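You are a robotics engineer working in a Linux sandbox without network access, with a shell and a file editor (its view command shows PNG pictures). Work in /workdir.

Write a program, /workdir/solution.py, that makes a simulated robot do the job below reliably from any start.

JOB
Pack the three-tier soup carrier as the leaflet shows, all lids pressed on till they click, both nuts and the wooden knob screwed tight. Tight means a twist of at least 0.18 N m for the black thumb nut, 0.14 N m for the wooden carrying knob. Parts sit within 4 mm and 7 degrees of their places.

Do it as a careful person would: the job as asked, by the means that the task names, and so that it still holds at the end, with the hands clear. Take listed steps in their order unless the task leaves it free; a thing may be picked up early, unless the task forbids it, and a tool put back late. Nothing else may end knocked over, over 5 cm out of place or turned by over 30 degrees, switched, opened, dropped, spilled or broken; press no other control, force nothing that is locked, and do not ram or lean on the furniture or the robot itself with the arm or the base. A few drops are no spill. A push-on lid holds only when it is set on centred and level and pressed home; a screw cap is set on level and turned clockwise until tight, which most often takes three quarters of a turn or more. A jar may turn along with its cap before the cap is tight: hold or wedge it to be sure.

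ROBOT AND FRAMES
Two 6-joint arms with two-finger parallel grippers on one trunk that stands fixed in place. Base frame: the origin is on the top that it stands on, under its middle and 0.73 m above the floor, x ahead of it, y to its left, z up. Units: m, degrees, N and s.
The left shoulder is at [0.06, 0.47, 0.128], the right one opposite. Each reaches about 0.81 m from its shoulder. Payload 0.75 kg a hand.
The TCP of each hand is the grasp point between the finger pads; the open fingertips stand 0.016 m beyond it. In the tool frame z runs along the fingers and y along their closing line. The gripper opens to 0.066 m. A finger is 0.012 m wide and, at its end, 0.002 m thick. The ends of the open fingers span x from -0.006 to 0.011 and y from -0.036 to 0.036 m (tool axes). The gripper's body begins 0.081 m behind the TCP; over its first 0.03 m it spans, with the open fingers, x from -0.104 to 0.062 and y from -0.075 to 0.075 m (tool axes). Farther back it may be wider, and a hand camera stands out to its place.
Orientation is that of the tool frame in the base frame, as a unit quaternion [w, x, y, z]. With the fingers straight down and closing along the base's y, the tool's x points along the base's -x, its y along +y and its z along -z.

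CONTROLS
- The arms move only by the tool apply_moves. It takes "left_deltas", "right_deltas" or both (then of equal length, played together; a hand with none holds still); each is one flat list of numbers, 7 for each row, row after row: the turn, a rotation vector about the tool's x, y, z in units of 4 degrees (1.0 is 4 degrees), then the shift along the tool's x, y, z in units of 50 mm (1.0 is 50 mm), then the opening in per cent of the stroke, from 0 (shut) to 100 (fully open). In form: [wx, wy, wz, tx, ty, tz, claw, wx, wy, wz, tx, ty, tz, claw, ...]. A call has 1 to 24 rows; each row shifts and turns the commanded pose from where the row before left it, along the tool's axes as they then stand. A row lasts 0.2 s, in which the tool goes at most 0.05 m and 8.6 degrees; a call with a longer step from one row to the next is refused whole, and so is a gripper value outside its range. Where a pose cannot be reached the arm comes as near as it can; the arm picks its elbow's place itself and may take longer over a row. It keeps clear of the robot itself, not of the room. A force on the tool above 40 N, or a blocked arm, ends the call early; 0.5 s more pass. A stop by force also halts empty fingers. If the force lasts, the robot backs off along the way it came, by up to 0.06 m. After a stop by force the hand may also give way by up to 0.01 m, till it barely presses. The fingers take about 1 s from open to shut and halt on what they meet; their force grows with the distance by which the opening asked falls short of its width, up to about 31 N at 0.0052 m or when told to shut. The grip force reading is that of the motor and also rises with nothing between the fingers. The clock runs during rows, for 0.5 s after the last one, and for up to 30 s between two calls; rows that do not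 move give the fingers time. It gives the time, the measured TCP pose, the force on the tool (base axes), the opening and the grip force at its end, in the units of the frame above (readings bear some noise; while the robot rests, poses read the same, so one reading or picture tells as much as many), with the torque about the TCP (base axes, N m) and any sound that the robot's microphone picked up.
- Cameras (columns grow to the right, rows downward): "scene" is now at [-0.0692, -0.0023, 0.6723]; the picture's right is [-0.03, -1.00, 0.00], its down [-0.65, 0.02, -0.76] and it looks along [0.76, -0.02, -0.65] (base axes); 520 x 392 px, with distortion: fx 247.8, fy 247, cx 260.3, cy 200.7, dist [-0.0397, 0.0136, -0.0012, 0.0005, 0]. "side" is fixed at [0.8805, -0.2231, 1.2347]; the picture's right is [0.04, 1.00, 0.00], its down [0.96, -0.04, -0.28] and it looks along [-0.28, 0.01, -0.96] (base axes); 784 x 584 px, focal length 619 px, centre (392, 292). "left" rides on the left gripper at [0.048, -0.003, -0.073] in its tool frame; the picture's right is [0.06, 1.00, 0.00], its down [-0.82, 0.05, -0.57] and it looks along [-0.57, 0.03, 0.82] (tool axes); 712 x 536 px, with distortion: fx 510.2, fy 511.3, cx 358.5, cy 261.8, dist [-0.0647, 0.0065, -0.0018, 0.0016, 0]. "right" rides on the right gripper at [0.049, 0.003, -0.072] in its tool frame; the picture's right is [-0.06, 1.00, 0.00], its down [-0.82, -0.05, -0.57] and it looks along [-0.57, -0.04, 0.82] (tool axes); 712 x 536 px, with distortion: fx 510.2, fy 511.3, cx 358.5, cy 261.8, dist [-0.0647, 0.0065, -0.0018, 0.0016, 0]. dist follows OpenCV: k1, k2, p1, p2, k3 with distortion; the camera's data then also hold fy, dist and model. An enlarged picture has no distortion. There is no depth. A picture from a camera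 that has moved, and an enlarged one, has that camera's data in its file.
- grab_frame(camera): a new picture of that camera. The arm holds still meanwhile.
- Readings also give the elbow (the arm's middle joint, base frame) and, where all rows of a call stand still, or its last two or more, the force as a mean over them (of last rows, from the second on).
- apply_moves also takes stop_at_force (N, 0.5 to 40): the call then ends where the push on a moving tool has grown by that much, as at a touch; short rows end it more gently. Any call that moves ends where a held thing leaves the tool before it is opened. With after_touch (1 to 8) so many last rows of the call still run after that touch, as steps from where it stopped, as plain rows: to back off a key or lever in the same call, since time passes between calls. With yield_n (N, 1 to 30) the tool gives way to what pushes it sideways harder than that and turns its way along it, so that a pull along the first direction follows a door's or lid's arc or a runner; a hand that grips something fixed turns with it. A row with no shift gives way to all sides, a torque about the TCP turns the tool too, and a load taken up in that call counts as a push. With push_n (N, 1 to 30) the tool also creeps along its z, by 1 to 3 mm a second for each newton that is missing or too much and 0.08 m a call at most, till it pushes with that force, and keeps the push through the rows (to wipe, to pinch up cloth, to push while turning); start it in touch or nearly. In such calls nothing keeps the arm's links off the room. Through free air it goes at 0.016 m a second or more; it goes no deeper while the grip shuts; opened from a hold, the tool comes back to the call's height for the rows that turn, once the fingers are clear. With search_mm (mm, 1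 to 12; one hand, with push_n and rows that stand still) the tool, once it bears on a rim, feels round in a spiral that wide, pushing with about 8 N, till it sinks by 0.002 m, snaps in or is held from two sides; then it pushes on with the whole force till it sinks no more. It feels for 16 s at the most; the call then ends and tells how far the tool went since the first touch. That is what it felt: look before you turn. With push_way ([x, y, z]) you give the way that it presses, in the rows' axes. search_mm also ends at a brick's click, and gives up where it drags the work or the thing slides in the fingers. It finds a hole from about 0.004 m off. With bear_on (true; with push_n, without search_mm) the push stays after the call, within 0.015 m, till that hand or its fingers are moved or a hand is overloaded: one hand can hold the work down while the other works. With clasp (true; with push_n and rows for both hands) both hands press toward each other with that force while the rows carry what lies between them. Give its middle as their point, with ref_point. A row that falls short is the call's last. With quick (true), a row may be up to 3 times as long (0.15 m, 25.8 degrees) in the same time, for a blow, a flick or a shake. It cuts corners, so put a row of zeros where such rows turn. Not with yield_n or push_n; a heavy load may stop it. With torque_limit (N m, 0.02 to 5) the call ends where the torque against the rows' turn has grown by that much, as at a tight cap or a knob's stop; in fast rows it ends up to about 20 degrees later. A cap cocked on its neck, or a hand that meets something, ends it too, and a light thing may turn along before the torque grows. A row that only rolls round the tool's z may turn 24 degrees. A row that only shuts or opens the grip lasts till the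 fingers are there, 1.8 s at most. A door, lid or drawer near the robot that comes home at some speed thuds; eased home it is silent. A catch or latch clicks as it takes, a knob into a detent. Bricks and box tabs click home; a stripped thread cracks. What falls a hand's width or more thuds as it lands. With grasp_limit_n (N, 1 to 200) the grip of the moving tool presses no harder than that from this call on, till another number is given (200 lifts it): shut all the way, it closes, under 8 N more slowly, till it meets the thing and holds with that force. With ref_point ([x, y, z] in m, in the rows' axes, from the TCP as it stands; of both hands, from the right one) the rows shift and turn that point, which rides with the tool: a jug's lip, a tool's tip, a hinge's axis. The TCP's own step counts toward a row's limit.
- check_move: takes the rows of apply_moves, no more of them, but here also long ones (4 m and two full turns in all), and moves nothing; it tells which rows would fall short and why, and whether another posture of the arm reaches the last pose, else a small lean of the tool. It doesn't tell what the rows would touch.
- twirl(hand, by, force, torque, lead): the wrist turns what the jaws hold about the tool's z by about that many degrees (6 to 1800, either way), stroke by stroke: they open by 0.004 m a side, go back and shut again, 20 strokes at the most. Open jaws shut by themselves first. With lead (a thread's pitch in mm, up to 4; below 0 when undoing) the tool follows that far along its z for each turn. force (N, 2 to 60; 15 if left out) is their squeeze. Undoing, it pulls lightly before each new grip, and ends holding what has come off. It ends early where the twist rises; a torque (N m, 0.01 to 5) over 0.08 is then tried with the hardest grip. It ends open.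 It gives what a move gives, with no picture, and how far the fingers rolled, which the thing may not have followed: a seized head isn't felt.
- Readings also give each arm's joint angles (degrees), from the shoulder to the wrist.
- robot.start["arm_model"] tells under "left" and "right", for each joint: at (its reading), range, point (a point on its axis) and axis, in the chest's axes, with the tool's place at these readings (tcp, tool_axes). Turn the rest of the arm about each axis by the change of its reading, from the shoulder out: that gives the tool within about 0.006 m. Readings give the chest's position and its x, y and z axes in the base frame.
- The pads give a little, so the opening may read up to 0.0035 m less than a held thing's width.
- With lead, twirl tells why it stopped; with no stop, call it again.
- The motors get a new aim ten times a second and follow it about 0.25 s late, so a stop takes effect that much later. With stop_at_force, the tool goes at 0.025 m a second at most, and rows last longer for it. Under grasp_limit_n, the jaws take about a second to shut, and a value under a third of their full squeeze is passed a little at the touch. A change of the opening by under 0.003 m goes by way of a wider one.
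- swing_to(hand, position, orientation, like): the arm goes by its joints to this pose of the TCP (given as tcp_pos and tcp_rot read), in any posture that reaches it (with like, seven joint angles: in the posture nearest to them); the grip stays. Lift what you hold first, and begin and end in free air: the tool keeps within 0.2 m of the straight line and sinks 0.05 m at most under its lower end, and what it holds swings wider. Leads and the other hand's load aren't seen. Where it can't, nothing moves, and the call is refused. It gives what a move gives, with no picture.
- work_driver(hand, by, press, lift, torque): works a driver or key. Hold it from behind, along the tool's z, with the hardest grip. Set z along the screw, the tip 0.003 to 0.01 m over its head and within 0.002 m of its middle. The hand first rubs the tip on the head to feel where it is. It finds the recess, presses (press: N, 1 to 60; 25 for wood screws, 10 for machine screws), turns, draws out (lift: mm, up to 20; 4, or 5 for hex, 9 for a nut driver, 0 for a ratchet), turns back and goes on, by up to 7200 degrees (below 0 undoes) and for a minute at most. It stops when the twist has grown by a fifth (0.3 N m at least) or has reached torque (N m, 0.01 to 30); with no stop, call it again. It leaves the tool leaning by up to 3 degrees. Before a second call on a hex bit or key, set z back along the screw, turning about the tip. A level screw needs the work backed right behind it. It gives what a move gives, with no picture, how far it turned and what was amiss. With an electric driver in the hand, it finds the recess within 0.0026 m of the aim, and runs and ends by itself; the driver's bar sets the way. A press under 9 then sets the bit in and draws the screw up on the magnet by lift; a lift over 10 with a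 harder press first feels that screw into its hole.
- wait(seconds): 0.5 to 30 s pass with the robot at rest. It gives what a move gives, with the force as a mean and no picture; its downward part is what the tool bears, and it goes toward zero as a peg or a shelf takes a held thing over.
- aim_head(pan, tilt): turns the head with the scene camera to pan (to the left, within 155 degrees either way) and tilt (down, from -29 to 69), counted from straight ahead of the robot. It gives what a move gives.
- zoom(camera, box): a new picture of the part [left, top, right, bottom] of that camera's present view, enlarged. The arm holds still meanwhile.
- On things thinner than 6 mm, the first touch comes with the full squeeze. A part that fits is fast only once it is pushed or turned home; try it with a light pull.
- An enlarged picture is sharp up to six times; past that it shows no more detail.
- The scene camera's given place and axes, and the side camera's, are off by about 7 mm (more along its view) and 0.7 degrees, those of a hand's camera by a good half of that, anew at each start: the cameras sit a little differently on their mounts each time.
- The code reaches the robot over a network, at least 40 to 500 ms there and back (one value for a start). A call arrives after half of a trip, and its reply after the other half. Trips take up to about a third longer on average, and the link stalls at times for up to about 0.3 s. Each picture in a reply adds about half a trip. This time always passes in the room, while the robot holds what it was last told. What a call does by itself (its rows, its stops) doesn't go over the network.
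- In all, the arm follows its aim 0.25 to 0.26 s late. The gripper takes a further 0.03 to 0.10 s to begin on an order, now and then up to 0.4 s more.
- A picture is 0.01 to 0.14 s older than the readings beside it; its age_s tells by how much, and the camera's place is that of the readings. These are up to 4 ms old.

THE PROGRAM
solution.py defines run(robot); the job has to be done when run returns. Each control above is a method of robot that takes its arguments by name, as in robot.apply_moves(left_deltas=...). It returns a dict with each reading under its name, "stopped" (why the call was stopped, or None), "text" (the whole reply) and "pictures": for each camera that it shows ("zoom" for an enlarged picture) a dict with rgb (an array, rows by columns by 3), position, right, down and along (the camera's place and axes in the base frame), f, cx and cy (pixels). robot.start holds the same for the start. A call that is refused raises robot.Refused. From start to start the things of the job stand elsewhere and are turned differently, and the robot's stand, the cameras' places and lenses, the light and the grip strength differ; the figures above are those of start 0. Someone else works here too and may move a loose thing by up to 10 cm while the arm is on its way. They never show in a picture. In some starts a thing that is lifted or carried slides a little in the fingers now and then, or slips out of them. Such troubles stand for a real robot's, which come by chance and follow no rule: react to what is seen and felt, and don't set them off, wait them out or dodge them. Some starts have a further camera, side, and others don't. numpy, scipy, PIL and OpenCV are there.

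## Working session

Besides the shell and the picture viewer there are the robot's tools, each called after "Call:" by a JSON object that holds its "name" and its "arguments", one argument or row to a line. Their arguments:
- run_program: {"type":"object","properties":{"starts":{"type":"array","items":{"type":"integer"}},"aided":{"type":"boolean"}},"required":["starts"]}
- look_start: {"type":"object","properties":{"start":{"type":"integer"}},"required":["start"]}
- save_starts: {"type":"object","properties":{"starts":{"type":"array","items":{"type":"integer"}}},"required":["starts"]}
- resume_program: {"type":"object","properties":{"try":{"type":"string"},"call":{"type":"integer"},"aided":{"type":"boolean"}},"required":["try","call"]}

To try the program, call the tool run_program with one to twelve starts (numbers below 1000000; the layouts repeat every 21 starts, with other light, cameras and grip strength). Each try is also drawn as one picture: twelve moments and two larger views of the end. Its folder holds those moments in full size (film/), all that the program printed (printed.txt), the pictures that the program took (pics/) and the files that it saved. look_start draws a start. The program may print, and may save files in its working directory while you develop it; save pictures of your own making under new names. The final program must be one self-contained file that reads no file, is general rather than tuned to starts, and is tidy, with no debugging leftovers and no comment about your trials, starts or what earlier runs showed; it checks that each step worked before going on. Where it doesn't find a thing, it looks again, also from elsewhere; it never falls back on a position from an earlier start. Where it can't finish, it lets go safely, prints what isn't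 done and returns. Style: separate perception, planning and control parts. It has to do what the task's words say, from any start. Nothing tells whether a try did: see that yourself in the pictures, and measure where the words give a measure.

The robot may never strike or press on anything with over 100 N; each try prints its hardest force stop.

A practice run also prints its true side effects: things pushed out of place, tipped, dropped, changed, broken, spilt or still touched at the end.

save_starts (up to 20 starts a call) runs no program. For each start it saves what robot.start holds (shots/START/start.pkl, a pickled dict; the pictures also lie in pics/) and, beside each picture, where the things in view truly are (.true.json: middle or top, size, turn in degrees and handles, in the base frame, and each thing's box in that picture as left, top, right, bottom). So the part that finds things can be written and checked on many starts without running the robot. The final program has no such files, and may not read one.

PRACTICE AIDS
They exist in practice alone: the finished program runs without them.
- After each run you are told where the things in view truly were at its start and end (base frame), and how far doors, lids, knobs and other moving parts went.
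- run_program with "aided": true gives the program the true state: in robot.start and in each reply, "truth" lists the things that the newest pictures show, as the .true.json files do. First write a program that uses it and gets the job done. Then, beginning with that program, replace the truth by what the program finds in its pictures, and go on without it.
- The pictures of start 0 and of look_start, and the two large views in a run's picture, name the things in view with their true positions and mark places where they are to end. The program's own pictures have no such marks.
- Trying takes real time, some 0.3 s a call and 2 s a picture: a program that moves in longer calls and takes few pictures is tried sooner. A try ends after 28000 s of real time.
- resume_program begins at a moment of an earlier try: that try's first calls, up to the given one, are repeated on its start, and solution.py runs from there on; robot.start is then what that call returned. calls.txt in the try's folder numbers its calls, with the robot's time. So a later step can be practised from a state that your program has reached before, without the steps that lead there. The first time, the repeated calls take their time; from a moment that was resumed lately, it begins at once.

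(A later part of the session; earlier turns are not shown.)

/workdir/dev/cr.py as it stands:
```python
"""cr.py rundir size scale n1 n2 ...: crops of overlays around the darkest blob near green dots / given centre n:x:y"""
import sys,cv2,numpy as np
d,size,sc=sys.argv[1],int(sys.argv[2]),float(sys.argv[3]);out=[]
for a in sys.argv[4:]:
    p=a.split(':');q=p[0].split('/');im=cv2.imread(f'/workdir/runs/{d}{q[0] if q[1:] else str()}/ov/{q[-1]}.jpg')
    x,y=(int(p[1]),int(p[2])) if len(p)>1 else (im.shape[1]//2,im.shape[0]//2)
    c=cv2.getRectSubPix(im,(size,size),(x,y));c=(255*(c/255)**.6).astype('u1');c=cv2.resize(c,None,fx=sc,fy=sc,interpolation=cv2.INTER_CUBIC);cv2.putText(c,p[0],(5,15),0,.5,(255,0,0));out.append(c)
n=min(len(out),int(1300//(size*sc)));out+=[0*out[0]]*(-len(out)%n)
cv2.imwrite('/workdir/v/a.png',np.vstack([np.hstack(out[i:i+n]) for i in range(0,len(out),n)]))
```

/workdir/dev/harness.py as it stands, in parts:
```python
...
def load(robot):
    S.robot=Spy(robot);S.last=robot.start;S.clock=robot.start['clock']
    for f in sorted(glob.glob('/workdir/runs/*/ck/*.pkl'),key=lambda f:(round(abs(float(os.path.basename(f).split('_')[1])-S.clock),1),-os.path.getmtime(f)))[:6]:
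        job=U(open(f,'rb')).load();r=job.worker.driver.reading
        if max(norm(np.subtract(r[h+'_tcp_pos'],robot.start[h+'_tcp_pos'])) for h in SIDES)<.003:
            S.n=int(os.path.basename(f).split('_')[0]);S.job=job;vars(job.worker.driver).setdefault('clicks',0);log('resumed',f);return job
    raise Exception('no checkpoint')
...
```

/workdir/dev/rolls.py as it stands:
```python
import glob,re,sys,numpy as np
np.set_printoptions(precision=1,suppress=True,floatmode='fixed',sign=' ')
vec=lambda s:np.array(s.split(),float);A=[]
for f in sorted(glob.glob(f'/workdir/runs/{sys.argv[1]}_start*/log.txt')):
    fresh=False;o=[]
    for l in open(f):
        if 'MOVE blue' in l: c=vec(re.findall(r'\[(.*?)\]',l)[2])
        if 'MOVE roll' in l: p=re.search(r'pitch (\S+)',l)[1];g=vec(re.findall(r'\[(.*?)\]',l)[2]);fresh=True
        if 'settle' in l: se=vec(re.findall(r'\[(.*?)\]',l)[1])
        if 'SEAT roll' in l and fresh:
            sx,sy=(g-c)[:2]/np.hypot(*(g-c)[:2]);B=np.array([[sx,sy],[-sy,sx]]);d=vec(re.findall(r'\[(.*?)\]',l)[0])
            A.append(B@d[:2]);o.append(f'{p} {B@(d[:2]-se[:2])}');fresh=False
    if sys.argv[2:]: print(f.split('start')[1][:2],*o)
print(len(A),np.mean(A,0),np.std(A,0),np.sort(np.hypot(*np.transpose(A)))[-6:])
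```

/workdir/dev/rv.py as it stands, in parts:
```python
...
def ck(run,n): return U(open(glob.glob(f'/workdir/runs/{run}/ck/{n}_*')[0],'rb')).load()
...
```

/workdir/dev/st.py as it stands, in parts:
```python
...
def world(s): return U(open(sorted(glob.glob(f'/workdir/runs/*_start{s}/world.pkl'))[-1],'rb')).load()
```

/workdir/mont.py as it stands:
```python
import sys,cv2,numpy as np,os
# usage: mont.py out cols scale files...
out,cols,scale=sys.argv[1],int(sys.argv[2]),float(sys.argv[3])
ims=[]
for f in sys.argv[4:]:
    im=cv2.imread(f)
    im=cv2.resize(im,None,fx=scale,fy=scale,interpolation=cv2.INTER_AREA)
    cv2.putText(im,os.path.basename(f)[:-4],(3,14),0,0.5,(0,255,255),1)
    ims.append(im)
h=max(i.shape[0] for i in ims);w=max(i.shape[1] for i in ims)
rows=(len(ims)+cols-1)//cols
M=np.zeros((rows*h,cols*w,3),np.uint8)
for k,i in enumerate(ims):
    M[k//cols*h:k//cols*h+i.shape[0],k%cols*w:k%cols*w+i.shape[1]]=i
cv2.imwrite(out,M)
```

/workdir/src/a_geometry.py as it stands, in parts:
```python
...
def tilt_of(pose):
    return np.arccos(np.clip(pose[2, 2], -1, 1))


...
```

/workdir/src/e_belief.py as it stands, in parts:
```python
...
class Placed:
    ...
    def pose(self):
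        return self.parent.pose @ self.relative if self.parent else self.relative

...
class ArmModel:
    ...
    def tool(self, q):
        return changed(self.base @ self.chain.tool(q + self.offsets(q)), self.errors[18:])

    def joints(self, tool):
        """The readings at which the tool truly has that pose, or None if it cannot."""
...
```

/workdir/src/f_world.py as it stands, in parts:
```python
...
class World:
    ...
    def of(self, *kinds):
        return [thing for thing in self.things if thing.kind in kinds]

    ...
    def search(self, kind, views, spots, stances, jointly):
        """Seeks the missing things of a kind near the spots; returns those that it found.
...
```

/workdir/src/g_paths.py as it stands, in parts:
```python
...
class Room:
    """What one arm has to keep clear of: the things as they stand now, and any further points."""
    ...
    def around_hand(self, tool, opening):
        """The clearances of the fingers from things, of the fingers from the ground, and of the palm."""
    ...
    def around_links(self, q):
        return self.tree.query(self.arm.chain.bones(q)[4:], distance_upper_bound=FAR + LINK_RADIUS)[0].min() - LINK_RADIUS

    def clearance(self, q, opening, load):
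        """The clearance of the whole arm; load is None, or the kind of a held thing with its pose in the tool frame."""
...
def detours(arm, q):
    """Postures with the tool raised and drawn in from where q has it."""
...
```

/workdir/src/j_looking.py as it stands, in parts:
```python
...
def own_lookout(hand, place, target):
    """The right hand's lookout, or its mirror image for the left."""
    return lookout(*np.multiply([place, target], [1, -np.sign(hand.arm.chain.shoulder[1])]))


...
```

View /workdir/v/a.png

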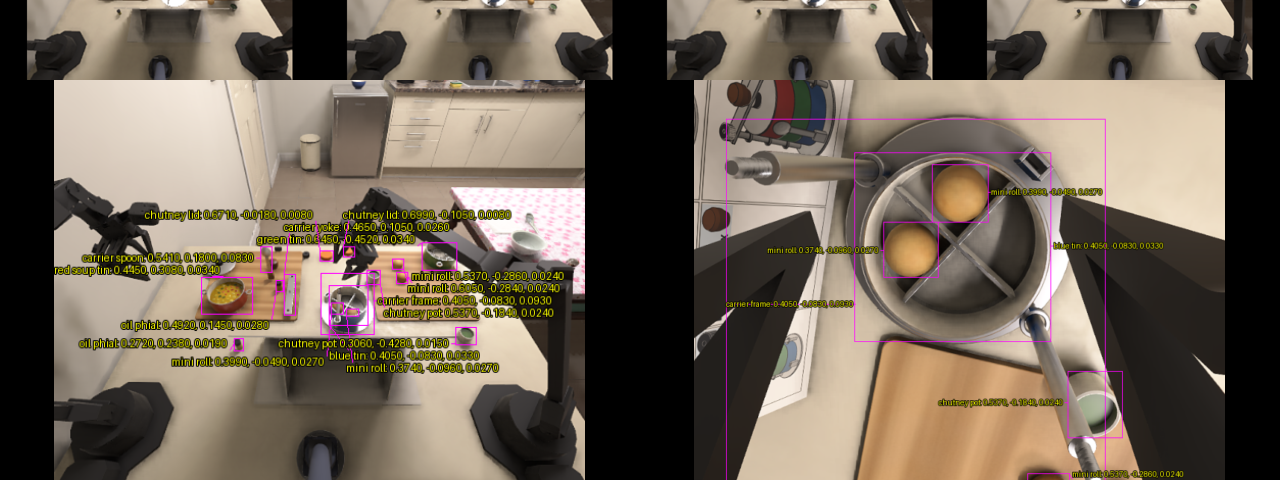

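```bash
cd /workdir && echo 11; W=120 ./lr 029 11 164 244 | grep "MOVE\|UNABLE\|TEXT\|^2[34].*BAD"; echo 17; W=120 ./lr 029 17 357 420 | grep "MOVE\|UNABLE\|TEXT\|fingers" | head -8; echo 19; W=150 ./lr 029 19 161 284 | grep "MOVE\|UNABLE\|TEXT\|^21[123]" | uniq | head -14; echo 20;  W=130 ./lr 029 20 508 615 | grep "MOVE\|UNABLE\|TEXT" | uniq | head -12; echo 13;  ./lr 029 13 838 850 | head -12
```

```text
11
164 MOVE roll right pitch 20 at [-0.9 0.0 24.7] cost 0.5/13.7 [244.4 -186.7 -0.0] tilt 0 -> [354.0 -29.9 0.0] rest
184 MOVE roll right pitch 0 at [2.0 0.0 22.5] cost 0.2/13.3 [353.1 -31.1 -0.2] tilt 1 -> [354.0 -29.9 0.0] rest
202 MOVE roll left pitch 20 at [-0.9 0.0 32.7] cost 2.7/10.0 [353.9 -28.7 -0.4] tilt 1 -> [383.6 67.8 22.1] SEAT
232 see left roll BAD q0.43 v0.93 s0.8 [0.8 0.3 0.6 -0.4 -0.3 0.9] +0
239 see left roll BAD q0.00 v0.00 s0.0 [0.0 0.0 0.0 0.0 0.0 0.0] +0
240 see scene roll BAD q0.00 v0.00 s0.0 [-0.6 -1.4 -0.3 0.4 -0.2 0.0] +3
241 see right roll BAD q0.00 v0.00 s0.0 [-0.9 -0.1 -0.1 0.0 -0.4 -0.0] +4
242 see left roll BAD q0.00 v0.00 s0.0 [0.0 0.0 0.0 0.0 0.0 0.0] +0
243 see scene roll BAD q0.00 v0.00 s0.0 [-0.8 -1.7 -0.3 0.4 -0.2 0.0] +3
244 see right roll BAD q0.00 v0.00 s0.0 [-1.6 0.3 0.1 -0.1 -0.4 0.0] +4
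244 UNABLE the roll is not where it was ['bring', 'let_go', 'inspect', 'check_standing']
244 UNABLE there is no clear way ['find_again', 'go_to_any', 'travel', 'route']
17
357 UNABLE there is no room or reach for the hand at the roll ['bring', 'f', 'take', 'plan_end']
357 MOVE roll left pitch 30 at [-2.3 0.0 33.0] cost 3.1/11.1 [361.7 131.6 11.1] tilt 1 -> [442.0 492.5 9.0] rest
365 fingers [39.1]
366 UNABLE the roll is not in the hand as it should be ['bring', 'f', 'take', 'check_held']
416 UNABLE the roll is nowhere to be seen ['persist', 'recover', 'find_again', 'seek']
19
161 MOVE roll right pitch 15 at [-0.1 0.0 24.4] cost 0.5/5.9 [218.0 -254.7 -0.0] tilt 0 -> [341.6 -37.2 22.1] SEAT
170 UNABLE there is no room or reach for the hand at the roll ['fill', 'bring', 'bring_over', 'plan_end']
180 MOVE roll right pitch 20 at [-0.9 0.0 24.7] cost 0.2/6.1 [339.6 -147.9 9.0] tilt 1 -> [341.6 -37.1 22.1] SEAT
211 MOVE roll right pitch -15 at [4.0 0.0 22.3] cost 0.1/3.8 [394.9 -290.1 9.1] tilt 0 -> [368.1 3.0 22.1] SEAT
211 UNABLE there is no clear way ['inspect', 'go_to_any', 'travel', 'route']
212 see right roll BAD q0.00 v0.00 s0.0 [0.0 0.0 0.0 0.0 0.0 0.0] +0
213 see right roll BAD q0.00 v0.00 s0.0 [0.0 0.0 0.0 0.0 0.0 0.0] +0
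213 UNABLE the roll is not where it was ['f', 'take', 'inspect', 'check_standing']
213 UNABLE there is no clear way ['find_again', 'go_to_any', 'travel', 'route']
213 UNABLE there is no clear way ['use', 'park', 'travel', 'route']
213 MOVE roll right pitch 20 at [-0.9 0.0 24.7] cost 0.1/4.1 [476.4 -126.6 8.8] tilt 0 -> [368.1 3.0 22.1] SEAT
213 UNABLE there is no clear way ['inspect', 'go_to_any', 'travel', 'route']
247 MOVE roll right pitch 20 at [-0.9 0.0 32.7] cost 1.0/6.9 [589.5 -95.6 -0.0] tilt 0 -> [381.7 -63.6 22.1] SEAT
284 UNABLE there is no clear way ['use', 'park', 'travel', 'route']
20
508 MOVE phial left pitch 20 at [-0.9 0.0 43.7] cost 0.1/14.4 [487.8 285.9 8.8] tilt 0 -> [530.0 74.6 0.0] rest
527 MOVE phial right pitch 38 at [-3.3 0.0 30.9] cost 5.5/11.8 [530.4 74.8 -0.1] tilt 0 -> [354.0 -179.1 0.0] rest
530 UNABLE there is no clear way ['take', 'reach_for', 'travel', 'route']
530 MOVE phial right pitch 38 at [-3.3 0.0 30.9] cost 5.6/12.5 [530.4 74.7 -0.1] tilt 0 -> [354.0 -179.1 0.0] rest
531 UNABLE there is no clear way ['take', 'reach_for', 'travel', 'route']
531 MOVE phial right pitch 38 at [-3.3 0.0 30.9] cost 5.8/13.3 [530.4 74.7 -0.1] tilt 0 -> [354.0 -179.1 0.0] rest
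532 UNABLE there is no room or reach for the hand at the phial ['bring', 'f', 'take', 'plan_end']
532 MOVE phial left pitch 30 at [-2.3 0.0 44.0] cost 0.2/14.5 [530.3 74.7 -0.1] tilt 0 -> [530.0 74.6 0.0] rest
552 MOVE phial right pitch 38 at [-3.3 0.0 30.9] cost 5.0/13.2 [531.2 72.7 -0.1] tilt 0 -> [354.0 -179.1 0.0] rest
555 UNABLE there is no clear way ['take', 'reach_for', 'travel', 'route']
555 MOVE phial right pitch 38 at [-3.3 0.0 30.9] cost 5.1/13.8 [531.1 72.7 -0.1] tilt 0 -> [354.0 -179.1 0.0] rest
556 UNABLE there is no clear way ['take', 'reach_for', 'travel', 'route']
13
838 MOVE yoke left pitch 38 at [-25.3 0.0 15.9] cost 0.3/2.9 [469.1 104.2 18.2] tilt 5 -> [400.1 -98.7 171.0] SEAT
840 see left yoke ok q0.81 v0.71 s0.5 [0.2 0.3 -0.3 -0.0 0.0 -0.1] +3
843 settle 1 [-0.8 2.4 -1.7] -> [-0.0 1.6 -0.9]
845 fingers [23.0]
847 see left yoke BAD q0.49 v0.61 s2.4 [2.9 0.4 0.3 0.7 -3.8 2.7] +0 nut q0.39 v0.53 s1
848 see right yoke BAD q0.60 v0.11 s0.8 [-0.1 0.3 0.4 -0.3 -0.8 1.9] +2
849 see left yoke BAD q0.49 v0.61 s1.0 [5.9 0.9 -0.1 -0.3 -3.7 2.7] +0 nut q0.38 v0.53 s1
850 see right yoke BAD q0.60 v0.11 s0.2 [-0.6 -0.4 0.8 -0.4 -1.0 1.5] +2
850 UNABLE the yoke is not in the hand as it should be ['bring', 'f', 'take', 'check_held']
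850 UNABLE there is nowhere to put the yoke ['go_on', 'persist', 'recover', 'plan_rest']
850 UNABLE there is nowhere to put the yoke ['go_on', 'persist', 'recover', 'plan_rest']
850 UNABLE there is nowhere to put the yoke ['go_on', 'persist', 'recover', 'plan_rest']
```

```bash
cd /workdir && cat > /tmp/r1.py <<'EOF'
from rv import *
import g_paths
def why(j,side,tool):
    W=j.world;a=W.arms[side];R=Room(W,a);q=a.joints(tool)
    for n,qq in(('start',a.q),('end',q)):
        print(n,qq/DEG,a.tool(qq)[:3,3]/MM,'tilt',round(180-tilt_of(a.tool(qq))/DEG),np.r_[R.around_hand(a.tool(qq),a.opening),R.around_links(qq)]/MM)
        print('  detours',np.array([R.clearance(d,a.opening,None) for d in detours(a,qq)])/MM)
j=ck('029_start19',210);h=j.worker.hands[j.world.arms['right']];why(j,'right',own_lookout(h,(0.35,-0.41),(0.43,-0.1)))
print(j.world.of(LEAFLET)[0].pose[:3,3]/MM,j.frame.pose[:3,3]/MM)
j=ck('029_start19',283);h=j.worker.hands[j.world.arms['right']];why(j,'right',own_lookout(h,(0.35,-0.41),(0.43,-0.1)))
j=ck('029_start20',236);h=j.worker.hands[j.world.arms['right']];why(j,'right',own_lookout(h,(0.35,-0.41),(0.43,-0.1)))
EOF
./py /tmp/r1.py; python mont.py v/a.png 3 0.6 runs/029_start13/ov/{847,848}.jpg runs/029_start11/ov/{232,239}.jpg runs/029_start20/ov/530.jpg runs/029_start19/ov/212.jpg
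```

```text
Traceback (most recent call last):
  File "/tmp/r1.py", line 8, in <module>
    j=ck('029_start19',210);h=j.worker.hands[j.world.arms['right']];why(j,'right',own_lookout(h,(0.35,-0.41),(0.43,-0.1)))
  File "/workdir/dev/rv.py", line 6, in ck
    def ck(run,n): return U(open(glob.glob(f'/workdir/runs/{run}/ck/{n}_*')[0],'rb')).load()
                                 ~~~~~~~~~~~~~~~~~~~~~~~~~~~~~~~~~~~~~~~~~~^^^
IndexError: list index out of range
```

View /workdir/v/a.png

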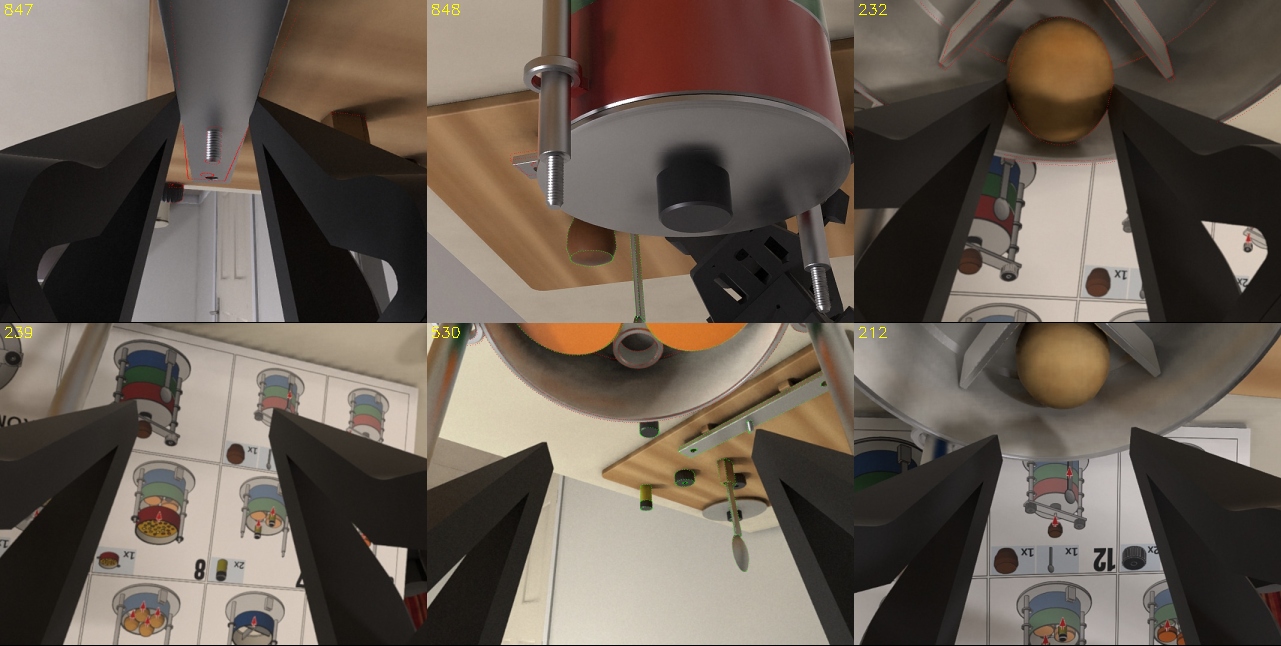

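```bash
cd /workdir; sed -i "s/def ck(run,n): return U(open(glob.glob(f'\/workdir\/runs\/{run}\/ck\/{n}_\*')\[0\]/def ck(run,n): return U(open(min(glob.glob(f'\/workdir\/runs\/{run}\/ck\/*'),key=lambda f:abs(int(os.path.basename(f).split('_')[0])-n))/" dev/rv.py; ./py /tmp/r1.py
```

```text
start [  49.3   61.9   19.7   20.3  121.3 -131.9] [344.0 -36.4  80.5] tilt 27 [12.6 61.7  3.0  inf]
  detours [ 5.5  7.6 20.0  5.6 17.7 20.0 20.0]
end [  1.0 -14.2 100.1  15.6  91.9 -70.2] [ 350.0 -410.0  260.0] tilt 13 [ 20.0 242.8  20.0   inf]
  detours [20.0 20.0 20.0 20.0 20.0 20.0]
[273.1  36.0  -0.1] [374.6 -30.9  -0.2]
start [ 57.7  63.6  22.1 -19.9 118.8 132.4] [381.0 -61.3  57.9] tilt 32 [ 5.6 39.2 -0.5 18.5]
  detours [-3.8 11.1 12.5 -2.3  8.2 20.0 20.0]
end [  1.0 -14.2 100.0  15.6  92.1 -70.6] [ 350.0 -410.0  260.0] tilt 13 [ 20.0 242.8  20.0   inf]
  detours [20.0 20.0 20.0 20.0 20.0 20.0]
start [ 51.9  52.3  21.9 -12.8 117.7 138.3] [412.0 -82.3 150.2] tilt 13 [  6.0 133.0  20.0   inf]
  detours [20.0 20.0 20.0 20.0 20.0 20.0 20.0]
end [  5.6 -15.3 101.3   8.2  91.6 -69.6] [ 350.0 -410.0  260.0] tilt 13 [ 20.0 242.8  20.0   inf]
  detours [20.0 20.0 20.0 20.0 20.0]
```

```bash
cd /workdir && cat > dev/qs.py <<'EOF'
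import glob,re,sys,numpy as np,collections
D=collections.defaultdict(list)
for f in glob.glob(f'/workdir/runs/{sys.argv[1]}_start*/log.txt'):
    side=None
    for l in open(f):
        if 'UNABLE' in l and 'nowhere' in l: break
        m=re.search(r'(MOVE|FASTEN) .* (left|right) pitch',l)
        if m: side=m[2]
        m=re.search(r'see (\w+) (.*) (ok|BAD) q(\S+) v(\S+) s(\S+)  ?\[',l)
        if m and float(m[5])>.2: D[m[2],'own' if m[1]==side else 'oth'].append(float(m[4]))
for k in sorted({k[0] for k in D}): print(k.ljust(10),*[f'{c} {len(D[k,c]):3d} {(np.percentile(D[k,c],[2,10,50])*100).astype(int)}' for c in('own','oth') if D[k,c]])
EOF
python dev/qs.py 029; python -c "
import pickle;d=pickle.load(open('shots/0/start.pkl','rb'));print(d['arm_model']['right']['range'])"; python dev/cr.py 029_start 330 1.9 13/847:358:165 11/232:300:150
```

```text
blue tin   own  68 [47 51 57] oth 130 [46 49 60]
frame      own  12 [68 68 75] oth  23 [66 68 77]
green tin  own  20 [56 57 60] oth  36 [46 49 63]
nut        own  10 [57 57 66] oth   4 [59 60 66]
phial      own  71 [55 65 74] oth  28 [46 68 74]
pot        own  38 [52 63 74] oth  27 [59 59 71]
pot lid    own  36 [61 74 79] oth  34 [64 70 80]
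red tin    own   2 [62 62 64] oth  48 [49 55 59]
roll       own 339 [11 44 61] oth 219 [10 28 63]
steel lid  own   8 [56 56 58] oth  14 [62 63 69]
yoke       own   3 [49 49 49]
[[-175.0, 175.0], [-104.0, 70.0], [0.0, 0.0], [2.0, 178.0], [-175.0, 175.0], [-105.0, 126.0], [-175.0, 175.0]]
```

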